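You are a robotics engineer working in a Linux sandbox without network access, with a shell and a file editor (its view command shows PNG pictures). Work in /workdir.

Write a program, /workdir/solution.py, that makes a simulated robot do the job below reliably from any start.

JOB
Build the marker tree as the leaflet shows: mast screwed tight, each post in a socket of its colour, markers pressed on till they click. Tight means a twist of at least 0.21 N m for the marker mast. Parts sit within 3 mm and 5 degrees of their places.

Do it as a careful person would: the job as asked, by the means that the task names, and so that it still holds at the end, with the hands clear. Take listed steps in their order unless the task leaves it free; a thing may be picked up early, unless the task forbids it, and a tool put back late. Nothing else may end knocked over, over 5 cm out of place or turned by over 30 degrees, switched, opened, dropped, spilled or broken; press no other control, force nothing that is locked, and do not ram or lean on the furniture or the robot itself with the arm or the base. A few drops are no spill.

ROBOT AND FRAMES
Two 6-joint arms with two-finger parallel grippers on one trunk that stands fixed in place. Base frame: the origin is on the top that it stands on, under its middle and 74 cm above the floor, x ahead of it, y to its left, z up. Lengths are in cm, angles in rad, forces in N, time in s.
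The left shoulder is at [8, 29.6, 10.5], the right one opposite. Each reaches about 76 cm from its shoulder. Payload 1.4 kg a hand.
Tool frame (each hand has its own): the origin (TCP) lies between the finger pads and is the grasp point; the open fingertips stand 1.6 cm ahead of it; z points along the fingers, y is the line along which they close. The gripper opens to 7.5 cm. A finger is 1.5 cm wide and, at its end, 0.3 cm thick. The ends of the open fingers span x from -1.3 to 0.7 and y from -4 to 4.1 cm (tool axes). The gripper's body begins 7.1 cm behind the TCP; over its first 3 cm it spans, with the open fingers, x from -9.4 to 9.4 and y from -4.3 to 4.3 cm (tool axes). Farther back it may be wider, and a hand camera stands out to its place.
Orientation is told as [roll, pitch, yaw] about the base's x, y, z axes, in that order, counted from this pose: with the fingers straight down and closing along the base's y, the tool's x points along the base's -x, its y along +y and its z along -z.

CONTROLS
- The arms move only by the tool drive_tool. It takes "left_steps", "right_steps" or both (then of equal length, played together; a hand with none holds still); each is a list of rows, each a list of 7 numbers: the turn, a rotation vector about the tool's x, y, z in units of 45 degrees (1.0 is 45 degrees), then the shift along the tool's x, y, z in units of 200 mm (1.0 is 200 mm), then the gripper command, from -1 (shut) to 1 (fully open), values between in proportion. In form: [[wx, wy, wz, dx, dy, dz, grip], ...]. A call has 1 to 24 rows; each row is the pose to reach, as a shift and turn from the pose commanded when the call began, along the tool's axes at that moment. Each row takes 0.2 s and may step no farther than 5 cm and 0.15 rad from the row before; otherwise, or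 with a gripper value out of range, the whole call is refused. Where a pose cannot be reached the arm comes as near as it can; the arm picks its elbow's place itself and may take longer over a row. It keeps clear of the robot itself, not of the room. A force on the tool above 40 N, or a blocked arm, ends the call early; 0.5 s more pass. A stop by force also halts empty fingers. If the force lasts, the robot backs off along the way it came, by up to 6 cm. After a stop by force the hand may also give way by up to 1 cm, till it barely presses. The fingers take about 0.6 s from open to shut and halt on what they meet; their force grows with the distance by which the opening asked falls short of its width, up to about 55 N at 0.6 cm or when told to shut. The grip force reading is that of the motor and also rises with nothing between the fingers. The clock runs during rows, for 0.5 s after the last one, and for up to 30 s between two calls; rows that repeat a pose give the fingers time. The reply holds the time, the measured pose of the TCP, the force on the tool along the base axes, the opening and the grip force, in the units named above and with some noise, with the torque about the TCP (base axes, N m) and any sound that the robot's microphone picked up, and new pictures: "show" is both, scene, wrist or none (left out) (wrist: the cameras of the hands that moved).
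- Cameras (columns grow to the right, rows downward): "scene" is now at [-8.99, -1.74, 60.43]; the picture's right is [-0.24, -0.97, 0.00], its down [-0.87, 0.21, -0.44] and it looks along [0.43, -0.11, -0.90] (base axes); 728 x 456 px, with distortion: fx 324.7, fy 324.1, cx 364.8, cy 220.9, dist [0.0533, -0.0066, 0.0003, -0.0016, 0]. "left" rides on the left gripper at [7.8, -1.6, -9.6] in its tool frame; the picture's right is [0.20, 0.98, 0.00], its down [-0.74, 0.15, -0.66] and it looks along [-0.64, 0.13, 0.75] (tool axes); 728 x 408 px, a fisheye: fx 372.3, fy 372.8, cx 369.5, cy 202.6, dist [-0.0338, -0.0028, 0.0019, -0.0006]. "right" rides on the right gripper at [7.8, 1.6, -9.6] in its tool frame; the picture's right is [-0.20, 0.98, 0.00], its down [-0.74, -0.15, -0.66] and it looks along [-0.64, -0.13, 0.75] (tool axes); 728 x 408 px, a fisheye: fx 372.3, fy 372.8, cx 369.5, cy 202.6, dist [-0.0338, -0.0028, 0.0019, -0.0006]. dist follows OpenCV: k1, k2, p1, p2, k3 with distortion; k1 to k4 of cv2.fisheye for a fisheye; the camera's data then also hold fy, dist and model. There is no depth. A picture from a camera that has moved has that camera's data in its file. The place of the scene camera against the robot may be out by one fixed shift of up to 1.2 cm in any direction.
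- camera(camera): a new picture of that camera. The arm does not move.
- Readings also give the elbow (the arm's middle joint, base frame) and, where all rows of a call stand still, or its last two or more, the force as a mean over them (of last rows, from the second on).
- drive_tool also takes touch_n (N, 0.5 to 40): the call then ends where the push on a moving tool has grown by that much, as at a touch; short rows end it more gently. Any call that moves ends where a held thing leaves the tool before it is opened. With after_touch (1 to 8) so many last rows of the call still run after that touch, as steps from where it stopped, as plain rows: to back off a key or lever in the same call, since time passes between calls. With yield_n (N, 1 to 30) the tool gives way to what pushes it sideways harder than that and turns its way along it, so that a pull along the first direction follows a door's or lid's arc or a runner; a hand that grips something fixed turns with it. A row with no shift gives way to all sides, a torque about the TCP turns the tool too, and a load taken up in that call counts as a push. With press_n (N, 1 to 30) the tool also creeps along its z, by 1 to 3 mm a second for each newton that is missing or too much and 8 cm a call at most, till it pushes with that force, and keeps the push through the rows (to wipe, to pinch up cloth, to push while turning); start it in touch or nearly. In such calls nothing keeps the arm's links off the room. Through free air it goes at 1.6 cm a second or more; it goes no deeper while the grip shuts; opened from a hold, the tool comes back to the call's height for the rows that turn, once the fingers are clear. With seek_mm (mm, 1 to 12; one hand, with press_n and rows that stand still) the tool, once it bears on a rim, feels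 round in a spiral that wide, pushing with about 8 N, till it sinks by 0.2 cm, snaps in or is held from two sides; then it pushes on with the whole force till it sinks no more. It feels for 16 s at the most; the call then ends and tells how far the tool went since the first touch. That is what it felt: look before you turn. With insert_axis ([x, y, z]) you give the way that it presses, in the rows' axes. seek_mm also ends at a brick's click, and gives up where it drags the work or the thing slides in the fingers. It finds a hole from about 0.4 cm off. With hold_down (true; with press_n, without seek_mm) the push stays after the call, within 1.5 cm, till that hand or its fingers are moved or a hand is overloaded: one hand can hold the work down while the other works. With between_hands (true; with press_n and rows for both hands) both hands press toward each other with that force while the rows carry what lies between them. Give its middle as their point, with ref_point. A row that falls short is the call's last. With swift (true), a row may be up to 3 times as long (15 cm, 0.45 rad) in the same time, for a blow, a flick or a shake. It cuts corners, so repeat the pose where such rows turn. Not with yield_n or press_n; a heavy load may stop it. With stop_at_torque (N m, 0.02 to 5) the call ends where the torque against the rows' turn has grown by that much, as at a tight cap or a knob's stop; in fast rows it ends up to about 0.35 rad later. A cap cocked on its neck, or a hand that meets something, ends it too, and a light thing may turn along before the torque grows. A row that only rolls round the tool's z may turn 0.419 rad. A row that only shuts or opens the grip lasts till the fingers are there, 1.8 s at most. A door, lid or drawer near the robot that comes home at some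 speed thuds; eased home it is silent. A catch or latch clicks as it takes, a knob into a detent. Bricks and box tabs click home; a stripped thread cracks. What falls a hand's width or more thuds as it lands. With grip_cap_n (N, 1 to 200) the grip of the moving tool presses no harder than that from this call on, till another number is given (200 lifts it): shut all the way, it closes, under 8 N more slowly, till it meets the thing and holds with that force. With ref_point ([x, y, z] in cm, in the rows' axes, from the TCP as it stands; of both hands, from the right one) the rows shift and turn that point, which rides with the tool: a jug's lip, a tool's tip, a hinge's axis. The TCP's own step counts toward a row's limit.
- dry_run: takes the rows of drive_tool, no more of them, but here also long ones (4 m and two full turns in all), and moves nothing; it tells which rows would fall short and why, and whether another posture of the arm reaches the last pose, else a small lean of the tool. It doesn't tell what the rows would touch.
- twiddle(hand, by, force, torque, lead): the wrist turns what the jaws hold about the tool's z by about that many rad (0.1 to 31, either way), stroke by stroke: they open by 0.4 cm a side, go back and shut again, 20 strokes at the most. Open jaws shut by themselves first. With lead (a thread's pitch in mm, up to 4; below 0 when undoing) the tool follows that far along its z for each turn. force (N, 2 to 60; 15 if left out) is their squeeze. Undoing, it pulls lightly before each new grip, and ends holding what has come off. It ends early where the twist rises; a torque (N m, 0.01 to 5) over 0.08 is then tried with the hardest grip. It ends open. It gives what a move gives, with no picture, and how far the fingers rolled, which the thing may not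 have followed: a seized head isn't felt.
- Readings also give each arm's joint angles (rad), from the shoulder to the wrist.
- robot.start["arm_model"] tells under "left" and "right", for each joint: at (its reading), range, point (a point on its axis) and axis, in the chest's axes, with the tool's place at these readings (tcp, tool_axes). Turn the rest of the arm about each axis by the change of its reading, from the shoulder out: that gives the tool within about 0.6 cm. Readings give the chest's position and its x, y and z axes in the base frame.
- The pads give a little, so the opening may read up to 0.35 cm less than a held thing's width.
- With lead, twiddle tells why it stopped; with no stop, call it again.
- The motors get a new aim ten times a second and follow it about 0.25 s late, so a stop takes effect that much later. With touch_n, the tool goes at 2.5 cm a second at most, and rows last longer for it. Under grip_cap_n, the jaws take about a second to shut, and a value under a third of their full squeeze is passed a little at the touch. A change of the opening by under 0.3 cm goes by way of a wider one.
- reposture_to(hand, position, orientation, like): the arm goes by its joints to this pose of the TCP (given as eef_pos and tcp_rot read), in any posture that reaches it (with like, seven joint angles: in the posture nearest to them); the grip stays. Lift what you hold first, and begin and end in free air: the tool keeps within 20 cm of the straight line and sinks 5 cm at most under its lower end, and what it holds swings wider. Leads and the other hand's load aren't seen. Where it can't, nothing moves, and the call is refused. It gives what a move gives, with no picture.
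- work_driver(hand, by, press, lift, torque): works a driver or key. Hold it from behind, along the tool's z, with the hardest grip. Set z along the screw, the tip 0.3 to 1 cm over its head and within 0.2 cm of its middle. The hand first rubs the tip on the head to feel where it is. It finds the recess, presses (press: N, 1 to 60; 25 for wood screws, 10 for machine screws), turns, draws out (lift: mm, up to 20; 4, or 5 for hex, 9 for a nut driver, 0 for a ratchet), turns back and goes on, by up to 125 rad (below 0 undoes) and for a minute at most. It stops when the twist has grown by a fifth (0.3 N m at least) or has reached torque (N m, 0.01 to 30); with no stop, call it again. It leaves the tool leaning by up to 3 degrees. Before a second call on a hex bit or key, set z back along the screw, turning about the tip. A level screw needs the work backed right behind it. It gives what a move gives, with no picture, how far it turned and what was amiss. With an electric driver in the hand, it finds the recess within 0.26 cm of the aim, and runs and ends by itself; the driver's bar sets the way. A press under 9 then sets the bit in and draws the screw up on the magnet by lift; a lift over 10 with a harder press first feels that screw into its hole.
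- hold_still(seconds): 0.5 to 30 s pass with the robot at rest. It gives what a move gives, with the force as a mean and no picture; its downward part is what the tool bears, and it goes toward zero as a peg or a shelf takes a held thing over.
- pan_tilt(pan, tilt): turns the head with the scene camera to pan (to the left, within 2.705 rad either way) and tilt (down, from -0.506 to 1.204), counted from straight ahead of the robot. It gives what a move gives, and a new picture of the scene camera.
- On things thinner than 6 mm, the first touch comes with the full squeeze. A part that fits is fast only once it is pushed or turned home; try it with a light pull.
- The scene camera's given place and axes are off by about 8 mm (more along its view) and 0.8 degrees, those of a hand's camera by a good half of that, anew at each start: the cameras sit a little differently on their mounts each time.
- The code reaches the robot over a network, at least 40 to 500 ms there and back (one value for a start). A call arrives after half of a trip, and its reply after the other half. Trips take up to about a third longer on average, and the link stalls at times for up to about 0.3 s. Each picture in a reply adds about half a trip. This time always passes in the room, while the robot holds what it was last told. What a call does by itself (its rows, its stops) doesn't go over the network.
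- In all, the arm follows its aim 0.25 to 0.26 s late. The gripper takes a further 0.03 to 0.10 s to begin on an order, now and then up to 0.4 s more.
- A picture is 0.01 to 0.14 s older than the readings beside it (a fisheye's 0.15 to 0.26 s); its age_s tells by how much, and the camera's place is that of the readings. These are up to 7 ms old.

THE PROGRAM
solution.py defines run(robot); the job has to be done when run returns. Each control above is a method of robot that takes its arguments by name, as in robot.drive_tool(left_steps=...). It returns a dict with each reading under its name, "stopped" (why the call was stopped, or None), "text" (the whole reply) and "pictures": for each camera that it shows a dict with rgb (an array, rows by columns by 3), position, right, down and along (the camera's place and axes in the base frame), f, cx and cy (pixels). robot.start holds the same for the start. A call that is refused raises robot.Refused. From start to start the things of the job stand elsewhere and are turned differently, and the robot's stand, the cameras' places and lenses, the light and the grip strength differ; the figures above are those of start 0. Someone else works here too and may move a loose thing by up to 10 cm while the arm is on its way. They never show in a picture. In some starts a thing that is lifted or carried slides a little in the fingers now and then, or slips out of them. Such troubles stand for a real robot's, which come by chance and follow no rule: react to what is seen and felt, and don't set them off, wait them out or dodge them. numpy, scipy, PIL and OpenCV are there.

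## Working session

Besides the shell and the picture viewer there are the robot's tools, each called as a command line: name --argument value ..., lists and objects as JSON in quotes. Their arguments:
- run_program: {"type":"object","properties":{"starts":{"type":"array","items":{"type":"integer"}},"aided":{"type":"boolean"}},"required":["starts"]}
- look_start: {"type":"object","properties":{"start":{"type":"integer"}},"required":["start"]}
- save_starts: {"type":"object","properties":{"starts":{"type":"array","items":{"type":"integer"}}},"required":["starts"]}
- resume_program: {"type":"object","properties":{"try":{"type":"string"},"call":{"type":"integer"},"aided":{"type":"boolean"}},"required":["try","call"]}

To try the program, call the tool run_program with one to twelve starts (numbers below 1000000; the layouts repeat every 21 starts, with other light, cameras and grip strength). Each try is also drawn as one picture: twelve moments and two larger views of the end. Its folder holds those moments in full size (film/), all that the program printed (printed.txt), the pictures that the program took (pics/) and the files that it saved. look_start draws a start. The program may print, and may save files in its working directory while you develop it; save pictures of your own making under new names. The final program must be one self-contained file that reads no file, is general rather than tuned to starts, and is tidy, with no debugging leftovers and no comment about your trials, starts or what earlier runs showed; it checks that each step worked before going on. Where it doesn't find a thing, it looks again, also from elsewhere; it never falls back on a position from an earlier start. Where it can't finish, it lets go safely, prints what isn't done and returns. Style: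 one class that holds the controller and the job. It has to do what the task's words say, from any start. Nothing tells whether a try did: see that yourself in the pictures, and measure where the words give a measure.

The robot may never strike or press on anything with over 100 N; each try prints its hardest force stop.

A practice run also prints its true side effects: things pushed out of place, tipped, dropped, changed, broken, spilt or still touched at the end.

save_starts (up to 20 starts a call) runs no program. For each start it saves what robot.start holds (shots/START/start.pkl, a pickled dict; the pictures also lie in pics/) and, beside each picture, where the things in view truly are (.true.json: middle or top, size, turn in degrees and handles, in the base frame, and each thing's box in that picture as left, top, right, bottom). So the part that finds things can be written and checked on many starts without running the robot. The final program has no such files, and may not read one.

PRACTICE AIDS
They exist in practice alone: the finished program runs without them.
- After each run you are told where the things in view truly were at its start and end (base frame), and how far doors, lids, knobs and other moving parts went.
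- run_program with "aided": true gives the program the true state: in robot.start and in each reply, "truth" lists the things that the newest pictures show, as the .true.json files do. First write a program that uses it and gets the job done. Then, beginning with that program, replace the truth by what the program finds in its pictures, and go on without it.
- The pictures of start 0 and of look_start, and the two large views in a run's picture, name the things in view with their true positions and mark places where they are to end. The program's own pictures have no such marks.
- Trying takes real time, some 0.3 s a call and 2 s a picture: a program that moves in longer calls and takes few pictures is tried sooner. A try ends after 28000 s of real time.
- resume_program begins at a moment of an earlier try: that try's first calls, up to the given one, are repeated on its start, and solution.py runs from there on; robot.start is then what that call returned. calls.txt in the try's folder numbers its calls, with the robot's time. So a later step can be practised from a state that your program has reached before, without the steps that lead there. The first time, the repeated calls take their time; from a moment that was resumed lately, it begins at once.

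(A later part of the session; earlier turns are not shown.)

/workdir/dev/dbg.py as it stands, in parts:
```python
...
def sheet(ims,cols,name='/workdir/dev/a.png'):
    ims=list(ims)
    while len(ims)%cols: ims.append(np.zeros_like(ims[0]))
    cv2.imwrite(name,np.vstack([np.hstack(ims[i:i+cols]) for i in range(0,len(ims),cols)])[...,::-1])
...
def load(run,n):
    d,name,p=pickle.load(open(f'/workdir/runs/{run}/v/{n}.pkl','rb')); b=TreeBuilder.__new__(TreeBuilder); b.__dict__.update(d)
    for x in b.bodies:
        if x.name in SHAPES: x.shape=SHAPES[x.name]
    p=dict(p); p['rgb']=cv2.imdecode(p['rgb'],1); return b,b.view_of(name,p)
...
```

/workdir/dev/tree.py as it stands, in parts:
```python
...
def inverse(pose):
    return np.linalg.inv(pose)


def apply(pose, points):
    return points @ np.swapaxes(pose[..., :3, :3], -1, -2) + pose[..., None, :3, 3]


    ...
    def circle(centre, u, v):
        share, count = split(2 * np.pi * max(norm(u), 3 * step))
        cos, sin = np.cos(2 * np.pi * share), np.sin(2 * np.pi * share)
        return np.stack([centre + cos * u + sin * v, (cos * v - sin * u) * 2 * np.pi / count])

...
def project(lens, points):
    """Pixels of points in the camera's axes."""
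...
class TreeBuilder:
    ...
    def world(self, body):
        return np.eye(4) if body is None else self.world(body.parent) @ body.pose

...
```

```bash
cd /workdir/dev; sed -n 1,270p src/70_job.py
```

```text
    # ------------------------------------------------------------ choosing grips

    def grips(self, part, how, leans, rolls=0.0, yaws=YAWS):
        """Tool poses in the part's axes, by way of holding and by turn about its axis."""
        ways = lift(how.height) @ spin(rolls + 0 * leans, AHEAD) @ spin(-leans, LEFT) @ DOWN
        if part is self.spider:
            arms = spin(ARM_ANGLES)[:, None] @ frame((3.5, 0, 0), [(0, 0, 0), (0, 0, np.pi)])
            grips = (arms.reshape(-1, 4, 4) @ ways[:, None]).reshape(-1, 1, 4, 4)
        else:
            grips = spin(yaws) @ ways[:, None]
        pose = self.world(part)
        if part in self.markers and tilt(pose) > 0.5:
            return grips @ frame((-0.05, 0, -1.05))
        shallow = how.height - how.lowest < 0.6 or tilt(pose) > 0.5
        aside = np.clip(0.2 + 0.8 * (pose @ grips)[..., 2, 0], -0.25, 0.3) if shallow else np.full(grips.shape[:2], 0.2)
        grips = grips @ frame(aside[..., None] * AHEAD)
        tips = grid((-0.53, 0.64), np.array([-1, 1]) * (how.opening / 2 + 0.28), FINGER_TIP)
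        depths = [(level - apply(tools, tips)[..., 2].min(-1)) / np.maximum(-tools[..., 2, 2], 0.3)
                  for tools, level in ((grips, how.lowest), (pose @ grips, self.ground(pose[:3, 3]) + 0.15))]
        return grips @ lift(-np.clip(np.maximum(*depths), 0.2, 1.3))

    def lifted(self, part, tools):
        """Where the tool goes first once it holds a part."""
        return lift(2.2) @ tools if part is self.spider or part in self.posts else tools @ lift(-2.2)

    def rate_picks(self, hand, part, tools):
        steps = [tools, tools @ lift(-2.2), tools @ lift(-HOVER), self.lifted(part, tools)]
        return self.rate(hand, np.stack(steps, -3), HANDLING[part.name].opening, [part])

    def rate_places(self, hand, part, tools, rise):
        steps = [tools, lift(rise / 2) @ tools, lift(rise) @ tools, tools @ lift(-3)]
        known, part.known = part.known, False
        cost = self.rate(hand, np.stack(steps, -3), HANDLING[part.name].opening)
        part.known = known
        return cost

    def plan(self, part, direct, thorough=False):
        """The cheapest cost, hand and grip: either to take a part directly to its seat, or just to pick
        it up and stand it somewhere else."""
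        how, draw = HANDLING[part.name], self.random.uniform
        leans, rolls, yaws = LEANS, 0.0, YAWS
        if thorough:
            leans, yaws = np.linspace(-1.15, 1.15, 46) + draw(-0.03, 0.03), np.linspace(-np.pi, np.pi, 73)[1:]
            rolls = draw(-0.25, 0.25, len(leans)) * (part in self.markers)
        if tilt(self.world(part)) > 0.5:
            leans, yaws = np.linspace(-np.pi, np.pi, 240 if thorough else 90), YAWS
            rolls = draw(-0.35, 0.35, len(leans)) * (thorough and part in self.markers)
        if direct and part is self.mast:
            leans, rolls = np.zeros(1), 0.0
        grips = self.grips(part, how, leans, rolls, yaws)
        awkward = np.repeat(((leans - 0.15) / 0.45) ** 2 + 10 * np.square(rolls), len(grips) // len(leans))
        best = Record(cost=np.inf, direct=direct)
        for hand in self.hands:
            picks = self.rate_picks(hand, part, self.world(part) @ grips)
            costs = picks.min(1) + awkward
            usable = np.isfinite(costs)
            if direct and usable.any():
                tools = self.seat_of(part) @ grips[usable]
                costs[usable] += self.rate_places(hand, part, tools, how.travel + 1.8).min(1)
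            way = costs.argmin()
            if costs[way] < best.cost:
                best = Record(cost=costs[way], direct=direct, hand=hand, grip=grips[way, picks[way].argmin()])
        return best

    def best_plan(self, part, direct=True):
        """A direct plan if there is a fair one; of the parts that lie on their side, only a post may have one."""
        direct = direct and (part in self.posts or tilt(self.world(part)) < 0.5)
        plans = []
        for thorough in (False, True):
            plans += [self.plan(part, choice, thorough) for choice in {direct, False}]
            best = min(plans, key=lambda plan: plan.cost + 7 * (direct and not plan.direct))
            if best.cost < 7 and best.direct == direct:
                break
        if not np.isfinite(best.cost):
            raise RuntimeError(f"no way to grasp the {part.name}")
        return best

    # ------------------------------------------------------------ picking up and putting down

    def approach(self, hand, part, how, grip):
        """Brings the open fingers near a part and makes sure that it is there."""
        self.set_opening(hand, how.opening)
        self.go(hand, self.joints_for(hand, self.world(part) @ grip @ lift(-HOVER)))
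        axis = self.world(part)[:3, 2]
        if part.parent is None:
            self.loosen(part, [0.1, 0.1, 0, 0, 0, 0], frame(self.world(part)[:3, 3]))
        view = self.look(hand)
        if not self.shown(view, part, 0.5):
            if part.parent is not part.home:
                self.decoys.append(self.middle(part))
                self.lose(part)
                self.find(view, part)
            raise RuntimeError(f"the {part.name} isn't where it was")
        if self.world(part)[:3, 2] @ axis < 0.95:
            raise RuntimeError(f"the {part.name} lies otherwise than it seemed")

    def grasp(self, hand, part, how, grip):
        """Closes the fingers on a part with a grip given in its own axes."""
        self.approach(hand, part, how, grip)
        axis = self.world(part)[:3, 2]
        self.slide(hand, self.world(part) @ grip @ lift(-1.2))
        self.settle(hand, self.world(part) @ grip @ lift(-0.5), 0.15)
        if not self.shown(self.look(hand), part, 0.4) or self.world(part)[:3, 2] @ axis < 0.95:
            raise RuntimeError(f"the {part.name} isn't between the fingers")
        self.settle(hand, self.world(part) @ grip, 0.09)
        self.set_opening(hand, 0)
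        if not self.clasps(hand, how):
            raise RuntimeError(f"the fingers closed to {hand.width} cm on the {part.name}")

    @staticmethod
    def clasps(hand, how):
        return abs(hand.width - how.width + 0.1) < 0.35

    def pick(self, part, plan):
        hand = plan.hand
        self.grasp(hand, part, HANDLING[part.name], plan.grip)
        self.attach(part, hand)
        hand.held, hand.tries = part, INSERT_TRIES * plan.direct
        self.loosen(part, [0.04, 0.15, 0.02, 0.01, 0.01, 0.03 * (part is self.spider)], self.world(hand))
        self.slide(hand, self.lifted(part, self.world(hand)), 0.5)
        view, axis = self.check_load(hand), part.pose[:3, 2]
        if part in self.markers:
            self.note_foot(view, part)
            hand.tries *= part.pose[:3, 2] @ axis > 0.95

    def check_load(self, hand):
        """Looks at the held part. It is taken to have slid in the fingers only if that shows in the picture."""
        part, view = hand.held, self.picture(hand.name)
        if not self.clasps(hand, HANDLING[part.name]):
            raise RuntimeError(f"the {part.name} has left the fingers")
        pads = self.world(hand) @ lift(0.7)
        self.loosen(part, [0.02, 0.01, 0.02, 0.002, 0.005, 0.002], pads)
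        before, scores, beads = self.snapshot(), [], []
        for sliding in (0, 1):
            self.restore(before)
            self.loosen(part, sliding * np.array([0.3, 0.02, 0.3, 0.01, 0.1, 0.01]), pads)
            scores.append(self.fit(view, part, 0.45) or 0)
            beads.append(apply(self.relative(view.camera, part)[0], part.shape.beads[:, :3]))
        shift = norm(np.cross(unit(beads[0]), beads[1])) * in_picture(view.lens, beads[0])
        if shift.max() < 0.1 or scores[1] < scores[0] + 0.04:
            self.restore(before)
        if not self.shown(self.see(view), part, 0.45):
            raise RuntimeError(f"the {part.name} can't be made out in the fingers")
        return view

    def let_go(self, hand):
        part, hand.held = hand.held, None
        self.set_opening(hand, HANDLING[part.name].opening)
        self.slide(hand, self.world(hand) @ lift(-3))

    def free_spots(self, hand, part):
        """Clear places on the table, the handiest first."""
        spots = self.cells[self.on_table & (self.inside_table(self.cells) > 10)]
        room = np.min([distance(solid, apply(inverse(self.world(body)), spots + UP))
                       for body in self.obstacles() for solid in body.shape.solids], 0)
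        centre = self.world(self.base)[:3, 3]
        room = np.minimum(room, norm(spots - centre) - 11) - (part.shape.radius if part is self.spider else 1.5)
        nearer = min(self.hands, key=lambda arm: norm(arm.home[:3, 3] - centre))
        strain = sum(np.maximum(abs(norm(spots - arm.home[:3, 3]) - 32) - 7, 0) for arm in (hand, nearer))
        cost = strain / 4 + np.maximum(9 - room, 0) + norm(spots - self.middle(part)) / 30
        chosen = []
        for spot in spots[np.argsort(cost)][np.sort(cost) < 14]:
            if all(norm(spot - other) > 5 for other in chosen):
                chosen.append(spot)
        return chosen[:15]

    def put_down(self, hand):
        """Stands the held part where it can be taken to its seat from. A post, which would topple, and
        a part that can't be stood up at once are laid down, with the top toward the arm."""
        part, best = hand.held, (np.inf, None)
        slants = np.outer(HANDLING[part.name].rests, [1, -1]).ravel()
        upright = inverse(part.pose)[:3, :3]
        tools = spin(YAWS)[:, None] @ block_diag(upright, 1) @ spin(slants, LEFT)
        poses = tools @ part.pose
        tools = frame(np.concatenate([-poses[..., :2, 3], -underside(part.shape, poses)[..., None]], -1)) @ tools
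        for spot in self.free_spots(hand, part):
            costs = self.rate_places(hand, part, frame(spot) @ tools, 2) + 8 * abs(abs(slants) - slants[0])
            costs += 4 * (abs(np.sin(slants)) + poses[..., :3, 2] @ unit(spot - hand.home[:3, 3]))
            if costs.min() > best[0] or not np.isfinite(costs.min()):
                continue
            tool, before = frame(spot) @ tools.reshape(-1, 4, 4)[costs.argmin()], self.snapshot()
            self.put(part, None, self.rest_of(part, tool @ part.pose), np.zeros(6))
            onward = min(self.plan(part, part in self.posts or tilt(part.pose) < 0.5).cost, 30)
            self.restore(before)
            best = min(best, (costs.min() + onward, tool), key=lambda pair: pair[0])
            if best[0] < 4:
                break
        if best[1] is None:
            raise RuntimeError(f"no place to put the {part.name} down")
        self.go(hand, self.joints_for(hand, lift(2) @ best[1]))
        self.settle(hand, lift(0.6) @ best[1], 0.3)
        self.slide(hand, best[1], 0.15, push=3.5)
        pose = self.rest_of(part, self.world(part))
        self.lose(part)
        self.lay(part, pose, 0.3, 0.1)
        part.foot = 30 * np.maximum(MARKER_RESTS[:, :3, 2] @ pose[:3, 2], 0) ** 8 * (tilt(pose) > 0.5)
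        self.let_go(hand)
        self.look(hand)

    def rest_of(self, part, pose):
        """The pose in which a part that is let go at this one comes to rest."""
        if tilt(pose) > 0.5:
            rest = spin(np.arctan2(pose[1, 2], pose[0, 2])) @ spin(tilt(pose), LEFT)
        else:
            rest = spin(np.arctan2(pose[1, 0], pose[0, 0]))
        place = (apply(pose, part.shape.centre) - apply(rest, part.shape.centre))[0] * [1, 1, 0]
        return frame(place + (self.ground(place) - underside(part.shape, rest)) * UP) @ rest

    # ------------------------------------------------------------ mounting

    def seat_of(self, part):
        return self.world(part.home) @ part.seat

    def offset(self, part):
        """Where a part is in the axes of its seat."""
        return inverse(self.seat_of(part)) @ self.world(part)

    def tool_over(self, hand, gap):
        """The tool pose that holds the hand's part straight over its seat."""
        part, seat = hand.held, self.seat_of(hand.held) @ lift(gap)
        if part is not self.spider:
            now = self.world(part)
            seat[:3, :3] = (swing(now[:3, 2], seat[:3, 2]) @ now)[:3, :3]
        return seat @ inverse(part.pose)

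    def carry(self, hand):
        """Takes the held part over its seat; False if it can't be mounted as it is held."""
        part = hand.held
        rise = HANDLING[part.name].travel + 1.8
        turns = spin(np.zeros(1) if part is self.spider else np.arange(72) * np.pi / 36)
        tools = self.seat_of(part) @ turns @ inverse(part.pose)
        cost = self.rate_places(hand, part, tools, rise)
        if cost.min() > 25:
            return False
        self.go(hand, self.joints_for(hand, lift(rise) @ tools[cost.argmin()]))
        return True

    def line_up(self, hand, gap):
        part = hand.held
        for _ in range(3):
            self.settle(hand, self.tool_over(hand, gap), 0.085, part.pose[:3, 3])
            self.check_load(hand)
            offset = self.offset(part)
            if norm(offset[:2, 3]) < 0.1 and tilt(offset) < 0.02:
                break

    def insert(self, hand):
        """Pushes the held part onto its seat. Raises RuntimeError unless it is seen or heard to go home."""
        part, how = hand.held, HANDLING[hand.held.name]
        self.check_load(hand)
        self.sounds = ""
        for attempt in range(4):
            self.line_up(hand, how.travel + 0.35)
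            aside = frame(self.random.normal(size=3) * [0.08, 0.08, 0] * (attempt > 1))
            self.slide(hand, aside @ self.tool_over(hand, how.travel - 0.3), 0.12, shake=0.006)
            sunk = self.offset(part)[2, 3] < how.travel - 0.15
            if not sunk:
                self.slide(hand, aside @ self.tool_over(hand, how.travel), 0.12, push=min(how.push, 4), shake=0.012)
                sunk = self.offset(part)[2, 3] < how.travel - 0.15
            if sunk or part is self.mast:
                self.slide(hand, self.tool_over(hand, 0), 0.25, push=how.push / 2)
                self.slide(hand, self.tool_over(hand, 0), 0.25, push=how.push)
                if self.gone_home(hand):
                    return
            if self.offset(part)[2, 3] > 0.7 * how.travel:
                self.learn_from_rim(hand)
            self.slide(hand, self.tool_over(hand, how.travel + 0.6), 0.25)
        raise RuntimeError(f"the {part.name} doesn't go onto its seat")
```

```bash
cd /workdir/dev; sed -n 271,520p src/70_job.py; cat harness.py x11.py
```

```text
    def learn_from_rim(self, hand):
        """A part that has missed its seat rests at a known height, which tells how far it is from the camera."""
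        part = hand.held
        place = self.world(part)[:3, 3]
        sight = unit(place - self.world(hand.camera)[:3, 3])
        self.loosen(part, [0.03, 0.03, 0.3, 0, 0, 0], frame(place) @ swing(UP, sight))
        spread = [np.inf, np.inf, 0.06] + [np.inf] * 3
        self.impose(part, part.home, spread, part.seat @ lift(HANDLING[part.name].travel - 0.03))
        self.look(hand)

    def gone_home(self, hand):
        part = hand.held
        if part in self.markers:
            return "snap" in self.sounds or "click" in self.sounds
        if part not in self.posts:
            self.check_load(hand)
        offset = self.offset(part)
        return offset[2, 3] < (0.45 if part in self.posts else 0.25) and norm(offset[:2, 3]) < 0.5

    def mount(self, part):
        """Takes a part to its seat from wherever it is, by way of the table if one grip won't do."""
        for _ in range(8):
            if part.parent is part.home:
                break
            if not part.known:
                self.search([part])
            if part.parent not in self.hands:
                self.pick(part, self.best_plan(part))
            hand = part.parent
            hand.tries -= 1
            if hand.tries < 0 and part not in self.posts or not self.carry(hand):
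                self.put_down(hand)
                continue
            self.insert(hand)
            if part is self.mast:
                grip = inverse(self.seat_of(part)) @ self.tool_over(hand, 0)
                self.put(part, part.home, part.seat, [0.03, 0.03, 0.1, 0.01, 0.01, 0])
                hand.held = None
                self.screw(hand, grip)
                continue
            self.slide(hand, self.world(hand), 0.2)
            self.put(part, part.home, part.seat, [0.04, 0.04, 0.06, 0.012, 0.012, 0.01 * (part is self.spider)])
            self.let_go(hand)
        else:
            raise RuntimeError(f"the {part.name} can't be brought to its seat")
        if part is self.mast and not self.snug:
            plan = self.best_plan(part)
            self.grasp(plan.hand, part, HANDLING["mast"], plan.grip)
            self.screw(plan.hand, inverse(lift(part.pose[2, 3])) @ part.pose @ plan.grip)
        self.confirm(part)

    def confirm(self, part):
        """Makes sure by sight that a part sits on its seat."""
        hand, tried = min(self.hands, key=lambda arm: norm(self.world(arm)[:3, 3] - self.middle(part))), []
        view, scores = self.picture(hand.name), []
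        for _ in range(4):
            if view is not None:
                scores.append(self.see(view).scores.get(part.number, 0))
                if scores[-1] > 0.55:
                    return
            view = self.take_best_view(self.hands, self.middle(part)[None], np.ones(1), tried)
        if max(scores) < 0.4:
            self.lose(part)
            raise RuntimeError(f"the {part.name} isn't on its seat")

    # ------------------------------------------------------------ screwing the mast

    def around_mast(self, grip, yaws):
        return self.world(self.base) @ lift(self.mast.pose[2, 3]) @ spin(yaws) @ grip

    def turn(self, hand, grip, first, last, push=0.0, step=0.14, **options):
        """Turns the tool about the mast from one yaw of a grip to another."""
        self.sync(hand)
        yaws = np.linspace(first, last, int(abs(last - first) / step) + 2)[1:]
        postures = self.joints_for(hand, self.around_mast(grip, yaws))
        return self.play(hand, [q + self.pushing(hand, q, -push * UP) for q in postures], **options)

    def sweep(self, hand, grip, opening):
        """The highest and the lowest yaw to which a grip can be turned about the mast from yaw zero."""
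        ends = []
        for way in (1, -1):
            yaws = way * np.arange(0, 4.5, 0.05)
            costs = self.rate(hand, self.around_mast(grip, yaws)[:, None], opening, [self.mast])
            ends.append(yaws[max(np.argmax(np.r_[costs[1:] > 12, True]) - 1, 0)])
        return ends

    def screw(self, hand, grip):
        """Spins the grasped mast down its stud, stroke by stroke, until it is snug."""
        mast, how = self.mast, HANDLING["mast"]
        first, last = self.sweep(hand, grip, 2.2)
        self.turn(hand, grip, 0, first, push=2)
        turned = 0
        while turned < 2.5 * THREAD_TURNS and first - last > 1:
            free = self.turn(hand, grip, first, last, push=3, stop_at_torque=0.15)
            yaw = twist(inverse(self.around_mast(np.eye(4), 0)) @ self.world(hand) @ inverse(grip))[5]
            yaw = last if free else last - 0.5 + (yaw - last + 0.5) % (2 * np.pi)
            turned += max(first - yaw, 1)
            self.set_opening(hand, 2.2)
            self.loosen(mast, [0.01, 0.01, 0.08, 0.005, 0.005, 0])
            self.look(hand)
            left = mast.pose[2, 3] - MAST_LEVEL
            if left < 0.15 and (not free or turned > 1.4 * THREAD_TURNS):
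                break
            self.turn(hand, grip, yaw, first)
            self.set_opening(hand, 0)
            if not self.clasps(hand, how) or left > 0.42 and turned > 0.6 * THREAD_TURNS:
                self.attach(mast, hand)
                hand.held = mast
                raise RuntimeError("the mast's thread doesn't catch")
        self.snug = True
        self.set_opening(hand, how.opening)
        self.slide(hand, self.world(hand) @ lift(-3))

    def tighten(self):
        """Turns the mast by its hub, with as many grips as it takes, until the twist is high enough."""
        mast, how = self.mast, HANDLING["hub"]
        grips = self.grips(mast, how, np.radians([-30, -24, -18, 18, 26]))
        tools = self.world(mast) @ grips
        steps = np.stack([tools @ lift(-HOVER), tools @ lift(-2.2), *(np.roll(tools, n, 1) for n in range(6))], 2)
        for attempt in range(10):
            costs = np.array([[self.rate(hand, steps[:, :, :count], how.opening, [mast]) + 8 - count
                               for count in (8, 6, 4)] for hand in self.hands]).min(1)
            if not np.isfinite(costs.min()):
                raise RuntimeError("no room to grasp the mast's hub")
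            arm, way, yaw = np.unravel_index(costs.argmin(), costs.shape)
            hand = self.hands[arm]
            self.grasp(hand, mast, how, grips[way, yaw])
            torque = self.wrench(hand, inverse(lift(mast.pose[2, 3])) @ mast.pose @ grips[way, yaw], how.opening)
            self.set_opening(hand, how.opening)
            self.slide(hand, self.world(hand) @ lift(-3))
            if torque > max(TIGHTENING - 0.04 * attempt, TIGHT + 0.08):
                return
        raise RuntimeError("the mast doesn't get tight")

    def wrench(self, hand, grip, opening):
        """Turns the grasped hub in small steps as far as there is room; gives the twist that was reached."""
        torques, reached = [0, 0], 0
        for yaw in np.arange(0, max(self.sweep(hand, grip, opening)[1], -1.8), -0.06):
            self.turn(hand, grip, yaw, yaw - 0.06, step=0.02)
            torques.append(hand.torque[2])
            reached = max(reached, np.median(torques[-3:]))
            if reached > TIGHTENING:
                break
        self.slide(hand, self.world(hand))
        return reached

    # ------------------------------------------------------------ the job

    def assign_seats(self):
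        """Gives each part its seat, and lists the parts in the leaflet's order, the low ones of a kind first."""
        along = (inverse(self.world(self.base)) @ self.world(self.rack))[:2, 0]
        key = spin(np.round(np.arctan2(along[1], along[0]) / (np.pi / 2)) * np.pi / 2)
        length = {post.number: POST_LENGTH[colour] for post, colour in zip(self.posts, COLOURS)}
        posts = sorted(self.posts, key=lambda post: length[post.number])
        small = sorted(self.small, key=lambda marker: norm(self.middle(marker) - self.middle(self.base)))
        seats = [(self.spider, self.base, lift(SPIDER_LEVEL) @ key), (self.collar, self.base, lift(COLLAR_LEVEL)),
                 (self.mast, self.base, lift(THREAD_START)), (self.large, self.mast, lift(MAST_LENGTH - PIN_LENGTH))]
        seats += [(post, self.spider, frame((*socket, SOCKET_DEPTH))) for post, socket in zip(self.posts, SOCKETS)]
        seats += [(marker, post, lift(length[post.number] - PIN_LENGTH)) for marker, post in zip(small, posts)]
        for part, home, seat in seats:
            part.home, part.seat = home, seat
        self.parts = [self.spider, self.collar, self.mast, *posts, *small, self.large]

    def in_the_way(self, part):
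        """Whether a loose part would hinder the spider, or be hard to grasp beside the growing tree."""
        if part.parent is not None or norm((self.middle(part) - self.middle(self.base))[:2]) > 18:
            return False
        before, cost = self.snapshot(), self.plan(part, False).cost
        for earlier in self.parts[:self.parts.index(part)]:
            self.put(earlier, earlier.home, earlier.seat, np.zeros(6))
        spider, own = (self.moved_beads(self.world(body), body.shape.beads) for body in (self.spider, part))
        under = np.min(cdist(spider[:, :2], own[:, :2]) - spider[:, 3:] - own[:, 3]) < 0.8
        hard = self.plan(part, False).cost > cost + 2.5
        self.restore(before)
        return under or hard

    def clear_away(self, part):
        if not part.known:
            self.search([part])
        if part.parent is None and self.in_the_way(part):
            self.pick(part, self.best_plan(part, direct=False))
        if part.parent in self.hands:
            self.put_down(part.parent)

    def recover(self):
        """After a hitch: takes note of a part that has left the fingers, and backs the last hand off."""
        hand, posture = self.aim
        self.barred.append((hand, posture))
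        part = hand.held
        if part is not None and not self.clasps(hand, HANDLING[part.name]):
            self.lose(part)
            hand.held = None
        if hand.held is None and hand.opening == 0:
            self.set_opening(hand, min(hand.width + 1.8, 7.5))
        tool = self.world(hand)
        if self.gaps(hand, hand.q[None], hand.width, load=hand.held).min() < 1:
            self.slide(hand, tool @ lift(-2.5) if hand.held is None else lift(2.5) @ tool, 0.4)

    def persist(self, step, *arguments):
        """Tries a step again and again, each time from the state that the last try left."""
        self.barred = []
        for tries_left in range(TRIES, -1, -1):
            try:
                return step(*arguments)
            except RuntimeError:
                with suppress(RuntimeError):
                    self.recover()
                if not tries_left:
                    raise

    def withdraw(self):
        """Puts down whatever is still held and takes both hands away from the tree."""
        for hand in self.hands:
            with suppress(RuntimeError):
                if hand.held is not None:
                    self.put_down(hand)
            with suppress(RuntimeError):
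                self.set_opening(hand, max(hand.opening, 3.5))
                self.park(hand)

    def build(self):
        done = []
        try:
            self.wake()
            self.persist(self.survey)
            self.assign_seats()
            for part in self.parts[1:]:
                with suppress(RuntimeError):
                    self.persist(self.clear_away, part)
            for part in self.parts:
                self.persist(self.mount, part)
                if part is self.mast:
                    self.persist(self.tighten)
                done.append(part)
            print("The marker tree is built.")
        except RuntimeError as error:
            print(f"Stopped: {error}. Not done:", ", ".join(part.name for part in self.parts if part not in done))
        self.withdraw()


def run(robot):
    TreeBuilder(robot).build()


# ======================= dev harness =======================
import pickle as _pk, os as _os, time as _tm, traceback as _tb, functools as _ft
np.set_printoptions(precision=2, suppress=True, linewidth=200)
def _extra(o):
    return [l for l in o.get('text','').split('\n') if l and not l.startswith(('left_','right_','chest','head pan','time_s')) and 'joints allow' not in l]
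class Dev(TreeBuilder):
    ncalls=0; now=0.; npic=0; depth=0; verbose=True
    def __getstate__(s):
        d=dict(s.__dict__); d.pop('robot',None); d['sounds']=''; return d
    def say(s,*a):
        open('trace.txt','a').write(f'[{s.ncalls} {s.now:.0f}s] '+'  '*s.depth+' '.join(str(x) for x in a)+'\n')
    def call(s,control,**k):
        o=super().call(control,**k); s.ncalls+=1; s.now=o.get('time_s',s.now); s.last=o.get('truth')
        if s.last: s.truths={**getattr(s,'truths',{}),**{(t['name'],tuple(t['centre'])):t for t in s.last}}
        x=_extra(o)
        if (x and control not in('camera','pan_tilt')) or o.get('stopped'): s.say('TEXT',control,o.get('stopped'),x)
        return o
    def view_of(s,name,picture):
        v=super().view_of(name,picture); s.npic+=1; v.n=s.npic
        _os.makedirs('v',exist_ok=True); p=dict(picture); p['rgb']=cv2.imencode('.jpg',picture['rgb'],[cv2.IMWRITE_JPEG_QUALITY,97,cv2.IMWRITE_JPEG_SAMPLING_FACTOR,cv2.IMWRITE_JPEG_SAMPLING_FACTOR_444])[1]
        d=s.__getstate__(); d['cov']=s.cov
        _pk.dump((d,name,p),open(f'v/{s.npic}.pkl','wb')); return v
    def see(s,view,*a):
        v=super().see(view,*a)
        s.say(f'pic {view.n} {view.camera.name}',' '.join(f"{s.tag(s.bodies[i])}:{int(x*99)}" for i,x in view.scores.items())); return v
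    def find(s,view,body):
        r=super().find(view,body)
        if r: s.say('found',s.tag(body),s.world(body)[:3,3],f'{view.scores[body.number]:.2f} tilt {np.degrees(tilt(s.world(body))):.0f}')
        return r
    def tag(s,b): return ''.join(w[0] for w in b.name.split())+str(b.number) if ' ' in b.name else b.name[:4]
    def fmt(s,x):
        if isinstance(x,Record): return s.tag(x) if hasattr(x,'number') else '.'
        if isinstance(x,np.ndarray) and x.shape==(4,4): return str(x[:3,3])
        if isinstance(x,np.ndarray) and x.size>6: return '..'
        if isinstance(x,(tuple,list)): return '('+','.join(s.fmt(y) for y in x[:4])+')'
        return f'{x:.2f}' if isinstance(x,float) else str(x)
    def compare(s):
        out=[]
        for b in s.parts+[s.leaflet]:
            if not b.known: out.append(s.tag(b)+':?'); continue
            c=apply(s.world(b),b.shape.centre)[0]; T=[np.array(k[1]) for k in getattr(s,'truths',{}) if k[0].endswith(b.name)]
            if T:
                e=min(norm((t-c)[:2]) for t in T)
                if e>(1.5 if b is not s.leaflet else 2.5): out.append(f'{s.tag(b)}:{e:.1f}')
        return ' '.join(out)
    def checkpoint(s,name):
        _pk.dump(s.__getstate__(),open(f'ck_{name}.pkl','wb')); s.say('CHECKPOINT',name,'call',s.ncalls)
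    def off(s,hand):
        p=hand.held
        if p is None or not hasattr(p,'home'): return ''
        o=s.offset(p)
        if norm(o[:3,3])>8: return ''
        J=s.relative(p.home,p)[1]
        return f'off {o[:3,3]} tilt {np.degrees(tilt(o)):.1f} sd {np.sqrt(np.diag(J@s.cov@J.T))[:3]}'
    def slide(s,hand,tool,*a,**k):
        super().slide(hand,tool,*a,**k); T=s.world(hand)
        s.say('slide',k or '','miss',T[:3,3]-tool[:3,3],'F',hand.force,'w',hand.width,s.off(hand))
    def turn(s,hand,grip,a,b,*r,**k):
        x=super().turn(hand,grip,a,b,*r,**k); s.say(f'turn {a:.2f} {b:.2f}',x,'F',hand.force,'T',hand.torque,'w',hand.width,'mast z',f'{s.mast.pose[2,3]:.2f}'); return x
    def check_load(s,hand):
        p=hand.held; P=p.pose
        try: v=super().check_load(hand)
        finally: s.say('  held',p.pose[:3,3],p.pose[:3,2],s.off(hand),'MOVED'*bool(norm(apply(P,p.shape.beads[:,:3])-apply(p.pose,p.shape.beads[:,:3])).max()>.25),s.terr(p),s.terr(getattr(p,'home',None)))
        return v
    def terr(s,p):
        if p is None or p is s.base or not s.last: return ''
        h={'spider':1.9,'collar':.9,'mast':10.7,'small marker':2.03,'large marker':2.95}.get(p.name) or POST_LENGTH[p.name.split()[0]]
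        c=apply(s.world(p),np.array([0,0,h/2]))[0]; T=[t for t in s.last if t['name'].endswith(p.name)]
        if not T: return ''
        t=min(T,key=lambda t:norm(t['centre']-c)); return f"E{np.round(t['centre']-c,1)} t{t['tilt']}/{np.degrees(tilt(s.world(p))):.0f}"
    def learn_from_rim(s,hand):
        super().learn_from_rim(hand); s.say('  rim',s.off(hand),s.terr(hand.held),s.terr(hand.held.home))
    def plan(s,part,direct,thorough=False):
        t=_tm.process_time(); p=super().plan(part,direct,thorough); x=''
        if hasattr(p,'hand'): T=s.world(part)@p.grip; x=f'{p.hand.name} z {T[:3,2]} x {T[:3,0]}'
        s.say('plan',s.tag(part),'direct' if direct else 'relay','thorough'*thorough,f'{p.cost:.1f}',x,f'cpu {_tm.process_time()-t:.1f}'); return p
    def recover(s):
        s.hitches=getattr(s,'hitches',0)+1; return super().recover()
    def assign_seats(s):
        super().assign_seats(); print('survey',f'{s.now:.0f}s',s.compare()); s.checkpoint('survey')
    def persist(s,step,*a):
        r=super().persist(step,*a)
        if step.__name__ in ('mount','tighten'): s.checkpoint(s.tag(a[0]) if a else 'tight')
        return r
    def go_on(s,stop=None):
        try:
            for part in s.parts:
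                if part.parent is not part.home: s.persist(s.mount,part)
                if part is s.mast and not _os.environ.get('TIGHT') and not any(p.parent is p.home for p in s.posts): s.persist(s.tighten)
                if s.tag(part)==stop: break
        except RuntimeError as e: print('Stopped',e)
        s.withdraw()
    def withdraw(s):
        super().withdraw(); print(f'end {s.now:.0f}s calls {s.ncalls} pics {s.npic} hitches',getattr(s,'hitches',0))
def _traced(name):
    f=getattr(Dev,name)
    def g(s,*a,**k):
        s.say(name,*[s.fmt(x) for x in a]); s.depth+=1; t=_tm.process_time()
        try:
            r=f(s,*a,**k)
            if r is not None: s.say('->',s.fmt(r),f'cpu {_tm.process_time()-t:.1f}')
            return r
        except RuntimeError as e:
            if not hasattr(e,'said'): s.say('RAISE',e); e.said=1; print(f'[{s.ncalls}] {name}:',e)
            raise
        finally: s.depth-=1
    g.__name__=name; setattr(Dev,name,g)
for _n in 'survey travel grasp pick carry insert line_up let_go mount search screw tighten wrench sweep confirm recover put_down clear_away withdraw'.split():
    if hasattr(Dev,_n): _traced(_n)
def restore(robot,path):
    d=Dev.__new__(Dev); d.__dict__.update(_pk.load(open(path,'rb'))); d.robot=robot; d.depth=0; d.read(robot.start); return d
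def run(robot):
    d=Dev(robot)
    try: d.build()
    except Exception: _tb.print_exc(); d.say(_tb.format_exc()); d.checkpoint('crash')
```

```bash
cd /workdir/dev; cat dbg.py; cat t19.py | head -50; cat v4.py; ls ../ ; ls ../runs 2>/dev/null | tail -30
```

```text
import sys,pickle,time; sys.path.insert(0,'/workdir/dev')
from tree import *
np.set_printoptions(precision=3,suppress=True,linewidth=170)
def sheet(ims,cols,name='/workdir/dev/a.png'):
    ims=list(ims)
    while len(ims)%cols: ims.append(np.zeros_like(ims[0]))
    cv2.imwrite(name,np.vstack([np.hstack(ims[i:i+cols]) for i in range(0,len(ims),cols)])[...,::-1])
def draw(b,view,f=1,beads=False,roi=None,bodies=None):
    im=cv2.resize(view.image.clip(0,255).astype(np.uint8),None,fx=f,fy=f,interpolation=cv2.INTER_CUBIC)
    for body in (bodies if bodies is not None else b.bodies):
        if body.shape is not None and body.known:
            e=b.edges(view,body)
            if e is not None:
                for u in e.pixels: cv2.circle(im,tuple(int(x) for x in ((u+.5)*f-.5)*16),10,(255,0,255),-1,cv2.LINE_AA,4)
    if beads:
        back=inverse(b.world(view.camera))
        for h in b.hands:
            if h.camera is view.camera: continue
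            B=np.vstack(b.arm_beads(h,h.q,h.width))
            for body in (b.stand,h.parent): B=np.vstack([B,b.moved_beads(b.world(body),body.shape.beads)]) if body is b.stand else B
            for x in B:
                c=apply(back,x[:3])[0]
                if c[2]>x[3]:
                    P=outline(ball('robot',x[3],c),np.zeros(3),0.01)[0]
                    if (unit(P)[:,2]>.35).all(): cv2.polylines(im,[(project(view.lens,P)*f).astype(np.int32)],True,(255,255,0),1,cv2.LINE_AA)
    return im if roi is None else im[int(roi[1]*f):int(roi[3]*f),int(roi[0]*f):int(roi[2]*f)]
def sd(b,ref,body):
    T,J=b.relative(ref,body); return np.sqrt(np.diag(J@b.cov@J.T))
def load(run,n):
    d,name,p=pickle.load(open(f'/workdir/runs/{run}/v/{n}.pkl','rb')); b=TreeBuilder.__new__(TreeBuilder); b.__dict__.update(d)
    for x in b.bodies:
        if x.name in SHAPES: x.shape=SHAPES[x.name]
    p=dict(p); p['rgb']=cv2.imdecode(p['rgb'],1); return b,b.view_of(name,p)
def around(b,v,body,half=(90,60),f=4,dots=True):
    c=project(v.lens,apply(b.relative(v.camera,body)[0],body.shape.centre))[0]
    x=int(np.clip(c[0]-half[0],0,v.lens.size[0]-2*half[0])); y=int(np.clip(c[1]-half[1],0,v.lens.size[1]-2*half[1]))
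    return draw(b,v,f,roi=(x,y,x+2*half[0],y+2*half[1]),bodies=None if dots else [])
def ck(run,name):
    b=TreeBuilder.__new__(TreeBuilder); b.__dict__.update(pickle.load(open(f'/workdir/runs/{run}/ck_{name}.pkl','rb'))); return b
from dbg import *
import glob
base={0:(31.3,-21.7),1:(26.75,-7.5),3:(27.75,18.2),4:(21.8,-2.5),5:(26.8,-17.5),6:(26.8,12.5),7:(26.8,-7.5),8:(26.8,12.5),9:(26.8,-17.5),10:(26.8,12.5),16:(21.8,-22.5),20:(27.75,18.2)}
np.set_printoptions(precision=2)
for s,xy in base.items():
    for name in ('survey','lm18'):
        try: b=ck(f'026_start{s}',name)
        except: continue
        g=b.world(b.base)[:2,3]-xy
        print(s,name,'gauge',g,'col',b.stand.pose[:2,3]-g,*[f'| {(h.parent.pose[:3,3]-h.home[:3,3]-[*g,0])} e {h.errors[:4]*57.3} sd {sd(b,b.base,h.parent)[:2]}' for h in b.hands])
# v4.py run:n ... overlay before (left) and after (right) see
from dbg import *
ims=[]
for a in sys.argv[1:]:
    run,n=a.split(':'); b,v=load(run,n); ims.append(cv2.resize(draw(b,v,2),(728,408),interpolation=cv2.INTER_AREA)); b.see(v); ims.append(cv2.resize(draw(b,v,2),(728,408),interpolation=cv2.INTER_AREA))
    print(a,{b.bodies[i].name+str(i):int(s*99) for i,s in v.scores.items()})
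sheet(ims,2)
dev
pics
runs
shots
solution.py
start0
020_start0
020_start1
020_start12
020_start13
020_start14
020_start15
020_start16
020_start17
020_start18
020_start19
020_start20
021_start1
022_start2
023_start2
024_start2
025_start2
025_start3
025_start4
026_start0
026_start1
026_start10
026_start16
026_start20
026_start3
026_start4
026_start5
026_start6
026_start7
026_start8
026_start9
```

```bash
cd /workdir/dev; rm -f a.png; cat > t20.py <<'E'
from dbg import *
ims=[]
for run,n in (('026_start6',5),('026_start6',6),('026_start5',5),('026_start5',6),('026_start10',5),('026_start9',5)):
    b,v=load(run,n)
    side=1 if n==5 else -1
    back=inverse(b.world(v.camera))
    c=project(v.lens,apply(back,np.array([[6,30*side,0.]])))[0]
    x=int(np.clip(c[0]-70,0,728-140)); y=int(np.clip(c[1]-60,0,456-120))
    f=4
    im=cv2.resize(v.image.clip(0,255).astype(np.uint8),None,fx=f,fy=f,interpolation=cv2.INTER_CUBIC)
    for P in (np.array([(2.4,-10.2,0),(9.6,-10.2,0),(9.6,10.2,0),(2.4,10.2,0)])+[0,30*side,0],):
        for p in project(v.lens,apply(back,P)): cv2.circle(im,tuple(int(t) for t in (p+.5)*f-.5),3,(0,255,0),-1)
    ims.append(im[y*f:(y+120)*f,x*f:(x+140)*f])
sheet(ims,3)
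E
OMP_NUM_THREADS=1 python t20.py
```

```text
(no output)
```

View /workdir/dev/a.png

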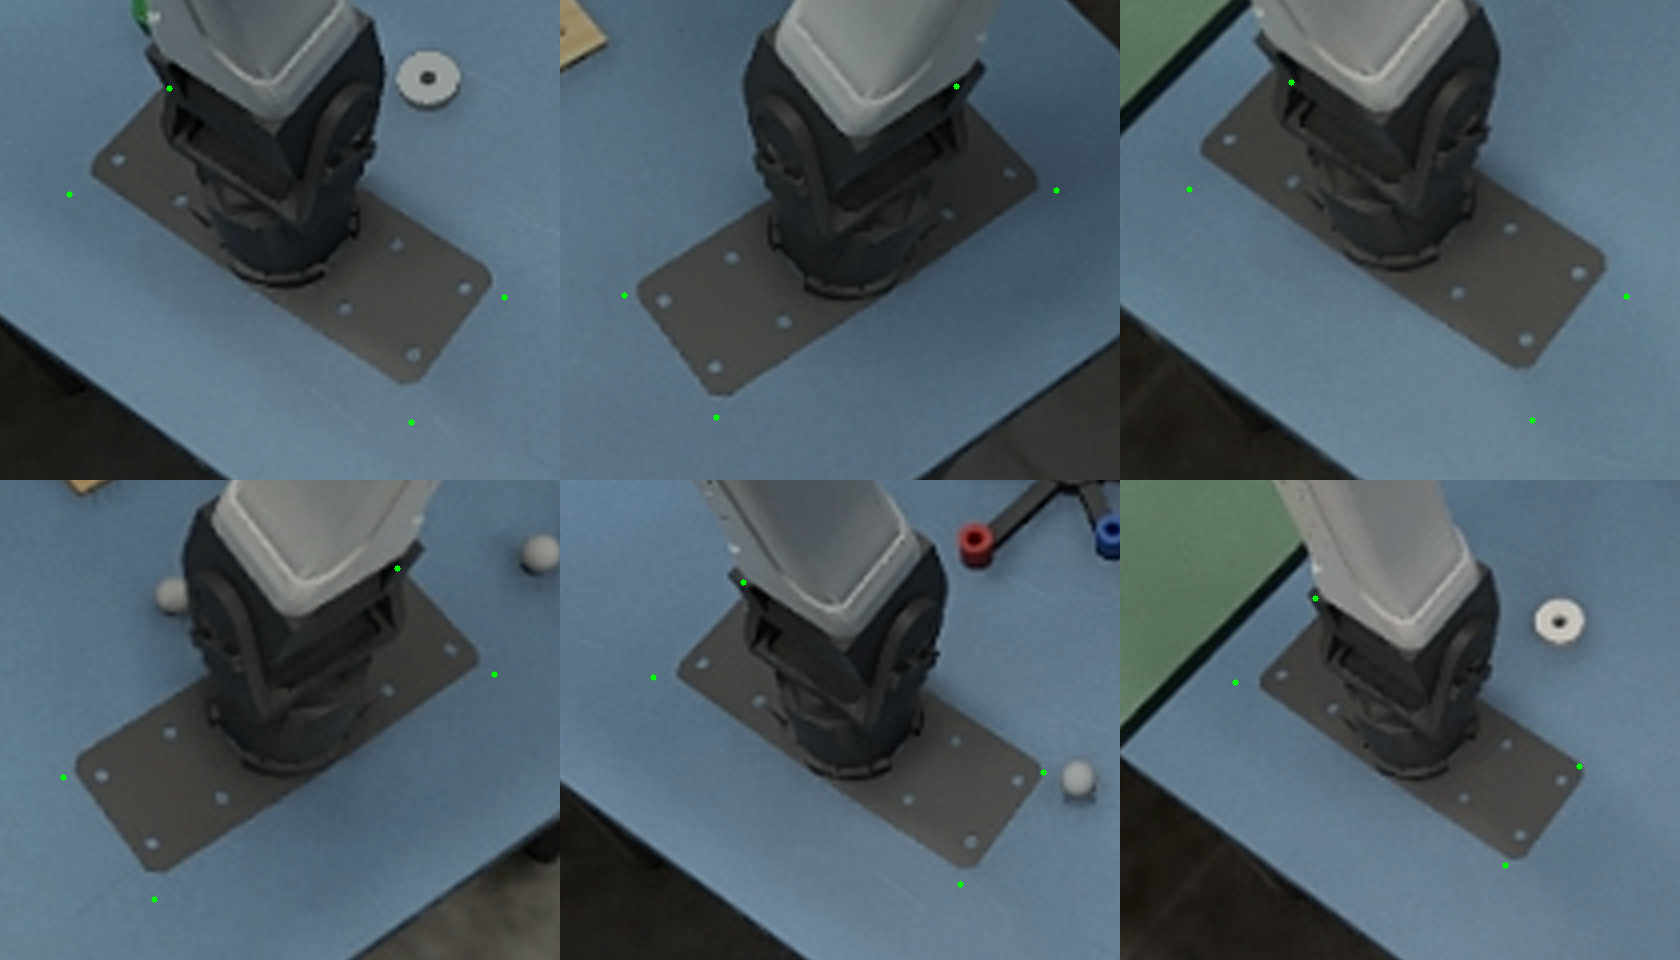

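```bash
cd /workdir/dev; grep -n "found\|RAISE" ../runs/026_start5/trace.txt | head -40; python - <<'E'
import json
for t in json.load(open('/workdir/shots/5/pics/000_scene.true.json')) if __import__('os').path.exists('/workdir/shots/5/pics/000_scene.true.json') else []: print(t)
E
ls ../shots/5 ../shots/5/* | head -20; ls ../runs/026_start5 | head -20
```

```text
5:[5 9s]   found rack [ 31.26 -42.56  -0.  ] 0.83 tilt 0
6:[5 9s]   found base [ 29.51 -16.88  -0.  ] 0.95 tilt 0
7:[5 9s]   found spid [21.05 -9.05  0.  ] 0.99 tilt 0
8:[5 9s]   found leaf [ 62.27 -16.49   0.  ] 0.94 tilt 0
9:[5 9s]   found bloc [28.74 15.67 -0.  ] 1.00 tilt 0
10:[5 9s]   found mast [45.73 16.28 -0.  ] 1.00 tilt 0
11:[5 9s]   found coll [ 42.44 -10.7   -0.  ] 0.77 tilt 0
12:[5 9s]   found lm18 [24.47 19.31  0.01] 1.00 tilt 0
13:[5 9s]   found sm25 [  7.23 -49.02  -0.  ] 1.00 tilt 0
14:[5 9s]   found sm26 [  6.88 -44.77   0.  ] 1.00 tilt 0
15:[5 9s]   found sm27 [ 15.31 -28.41   0.  ] 0.81 tilt 0
21:[11 31s]   found sm28 [ 36.06 -65.38   0.  ] 0.79 tilt 0
24:[14 42s]   found sm29 [ 16.76 -38.32  -0.  ] 1.00 tilt 0
25:[14 42s]   found sm30 [ 16.19 -46.13  -0.  ] 0.94 tilt 0
102:[57 161s]       RAISE the collar isn't where it was
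134:[93 293s]     found coll [ 48.54 -34.63  -0.  ] 0.90 tilt 0
139:[93 293s]   RAISE no way to grasp the collar
146:[93 293s]   RAISE no way to grasp the collar
153:[93 293s]   RAISE no way to grasp the collar
160:[93 293s]   RAISE no way to grasp the collar
167:[93 293s]   RAISE no way to grasp the collar
174:[93 293s]   RAISE no way to grasp the collar
181:[93 293s]   RAISE no way to grasp the collar
188:[93 293s]   RAISE no way to grasp the collar
195:[93 293s]   RAISE no way to grasp the collar
202:[93 293s]   RAISE no way to grasp the collar
209:[93 293s]   RAISE no way to grasp the collar
216:[93 293s]   RAISE no way to grasp the collar
time_s
things
../shots/5/start.pkl

../shots/5:
pics
start.pkl

../shots/5/pics:
000_left.json
000_left.png
000_left.true.json
000_right.json
000_right.png
000_right.true.json
000_scene.json
000_scene.png
000_scene.true.json
calls.txt
ck_spid.pkl
ck_survey.pkl
film
film.png
pics
printed.txt
solution.py
trace.txt
v
```

```bash
cd /workdir/dev; python - <<'E'
import json
for t in json.load(open('/workdir/shots/5/pics/000_scene.true.json'))['things']: print(t)
E
sed -n 120,136p ../runs/026_start5/trace.txt; cat v3.py; cat t16.py
```

```text
{'name': 'marker spider', 'centre': [18.2, -9.5, 1.0], 'size': [16.9, 15.6, 1.9], 'yaw': 170.0, 'tilt': 0, 'foot_top_z': [0.0, 1.9], 'box': [269, 181, 352, 263]}
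{'name': 'clamp collar', 'centre': [22.7, 19.0, 0.5], 'size': [3.0, 3.0, 0.9], 'yaw': -30.0, 'tilt': 0, 'foot_top_z': [0.0, 0.9], 'box': [146, 262, 167, 279]}
{'name': 'red post', 'centre': [29.0, -30.7, 3.5], 'size': [1.3, 1.3, 5.5], 'yaw': -90.0, 'tilt': 0, 'foot_top_z': [0.7, 6.2], 'box': [384, 119, 391, 135]}
{'name': 'blue post', 'centre': [29.0, -50.3, 5.6], 'size': [1.3, 1.3, 9.7], 'yaw': -90.0, 'tilt': 0, 'foot_top_z': [0.7, 10.4], 'box': [467, 67, 478, 100]}
{'name': 'yellow post', 'centre': [29.0, -40.5, 4.5], 'size': [1.3, 1.3, 7.5], 'yaw': -90.0, 'tilt': 0, 'foot_top_z': [0.7, 8.2]}
{'name': 'red post', 'centre': [29.0, -45.4, 3.5], 'size': [1.3, 1.3, 5.5], 'yaw': -90.0, 'tilt': 0, 'foot_top_z': [0.7, 6.2]}
{'name': 'blue post', 'centre': [29.0, -35.6, 5.6], 'size': [1.3, 1.3, 9.7], 'yaw': -90.0, 'tilt': 0, 'foot_top_z': [0.7, 10.4], 'box': [404, 94, 414, 127]}
{'name': 'yellow post', 'centre': [29.0, -55.2, 4.5], 'size': [1.3, 1.3, 7.5], 'yaw': -90.0, 'tilt': 0, 'foot_top_z': [0.7, 8.2], 'box': [480, 67, 494, 93]}
{'name': 'marker mast', 'centre': [43.2, 15.7, 5.4], 'size': [2.8, 2.8, 10.7], 'yaw': 120.0, 'tilt': 0, 'foot_top_z': [0.0, 10.7], 'box': [111, 141, 153, 181]}
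{'name': 'small marker', 'centre': [5.7, -49.8, 1.0], 'size': [1.9, 1.9, 2.0], 'yaw': 156.0, 'tilt': 0, 'foot_top_z': [0.0, 2.0], 'box': [525, 178, 536, 188]}
{'name': 'small marker', 'centre': [5.3, -45.6, 1.0], 'size': [1.9, 1.9, 2.0], 'yaw': -79.0, 'tilt': 0, 'foot_top_z': [0.0, 2.0], 'box': [508, 188, 519, 198]}
{'name': 'small marker', 'centre': [13.5, -29.1, 1.0], 'size': [1.9, 1.9, 2.0], 'yaw': 30.0, 'tilt': 0, 'foot_top_z': [0.0, 2.0], 'box': [415, 191, 424, 201]}
{'name': 'small marker', 'centre': [14.8, -46.1, 1.0], 'size': [1.9, 1.9, 2.0], 'yaw': -119.0, 'tilt': 0, 'foot_top_z': [0.0, 2.0], 'box': [481, 151, 491, 162]}
{'name': 'small marker', 'centre': [34.9, -65.7, 1.0], 'size': [1.9, 1.9, 2.0], 'yaw': 175.0, 'tilt': 0, 'foot_top_z': [0.0, 2.0], 'box': [500, 57, 508, 67]}
{'name': 'large marker', 'centre': [39.2, -10.8, 1.5], 'size': [2.8, 2.8, 2.9], 'yaw': -107.0, 'tilt': 0, 'foot_top_z': [0.0, 2.9], 'box': [273, 129, 286, 143]}
{'name': 'leaflet', 'centre': [59.6, -16.8, 13.3], 'size': [42.0, 19.3, 26.5], 'yaw': -101.0, 'tilt': 0, 'foot_top_z': [0.0, 26.5], 'box': [115, -20, 368, 120]}
[76 228s]     pic 29 left fing:89 spid:99 mast:96
[76 228s]     travel righ [-0.    0.12  1.47  1.44  1.08  0.97]
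[78 235s]     pic 30 right fing:93 base:97 rack:99 spid:94 rp19:99 bp20:95 yp21:89 rp22:92 bp23:99 sm26:90 sm27:99 sm29:99 sm30:91
[78 235s]     travel left [-1.2  -0.14  1.64  1.39  1.57 -0.  ]
[80 244s]     travel righ [-1.2  -0.14  1.64  1.39  1.57 -0.  ]
[82 250s]     pic 31 scene base:94 rack:99 spid:96 mast:99 rp19:95 bp20:98 yp21:98 rp22:94 lm18:99 sm25:99 sm26:99
[82 250s]     travel righ [0.47 0.52 1.11 0.99 1.74 0.31]
[85 260s]     pic 32 right fing:94
[85 260s]     travel righ [-0.14 -0.28  2.22  0.85  0.92  1.48]
[87 267s]     pic 33 right fing:96 base:90 rack:91 spid:96 sm27:85
[87 267s]     travel righ [ 0.76 -0.07  1.93  1.34  2.07 -1.22]
[90 280s]     pic 34 right fing:90 base:65 rack:99 spid:91 rp19:82 sm27:66 sm29:85
[90 280s]     travel righ [-1.2  -0.14  1.64  1.39  1.57 -0.  ]
[93 293s]     pic 35 scene base:87 rack:99 spid:96 mast:98 rp19:96 bp20:99 yp21:98 rp22:98 bp23:99 lm18:99 sm25:99 sm26:99
[93 293s]     found coll [ 48.54 -34.63  -0.  ] 0.90 tilt 0
[93 293s]   plan coll relay  inf  cpu 0.1
[93 293s]   plan coll direct  inf  cpu 0.1
# v3.py run n:x,y,z(part-local):part[:half] close-ups with and without overlay
from dbg import *
ims=[]
for a in sys.argv[1:]:
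    run,n,part,z,h=a.split(':'); b,v=load(run,n); b.see(v); body=b.bodies[int(part)]; h=int(h)
    c=project(v.lens,apply(b.relative(v.camera,body)[0],float(z)*UP))[0]; x=int(np.clip(c[0]-h,0,728-2*h)); y=int(np.clip(c[1]-h,0,408-2*h)); f=int(np.ceil(200/h))
    ims+=[cv2.resize(draw(b,v,f,roi=(x,y,x+2*h,y+2*h),bodies=B),(400,400),interpolation=cv2.INTER_AREA) for B in ([],None)]
sheet(ims,4)
# marker detection from afar: forget all markers, find them again in each early picture
from dbg import *
import glob
from multiprocessing import Pool
def job(run):
    N=len(glob.glob(f'../runs/{run}/v/*.pkl')); B,_=load(run,N); out=''
    old=not hasattr(B,'small'); M=[B.large,*B.markers] if old else B.markers; P=np.array([B.middle(m) for m in M if m.known])
    hit=np.zeros(len(P),int); false=0
    for n in range(5,min(N,16)+1):
        b,v=load(run,n)
        if old: b.small=b.markers; b.markers=[b.large,*b.small]
        b.decoys=[]
        for m in b.markers: m.known=False; m.fallen=False; m.foot=np.zeros(len(MARKER_RESTS))
        b.see(v)
        for m in b.markers:
            if b.find(v,m):
                d=norm(P-b.middle(m))
                if d.min()<3: hit[d.argmin()]+=1
                else: false+=1
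            elif m is not b.large: break
    return f'{run} {hit} false {false}'
runs=[r.split('/')[-1] for r in sorted(glob.glob('../runs/019_*')+glob.glob('../runs/020_*'))][::2]
for r in Pool(2).imap(job,runs): print(r,flush=True)
```

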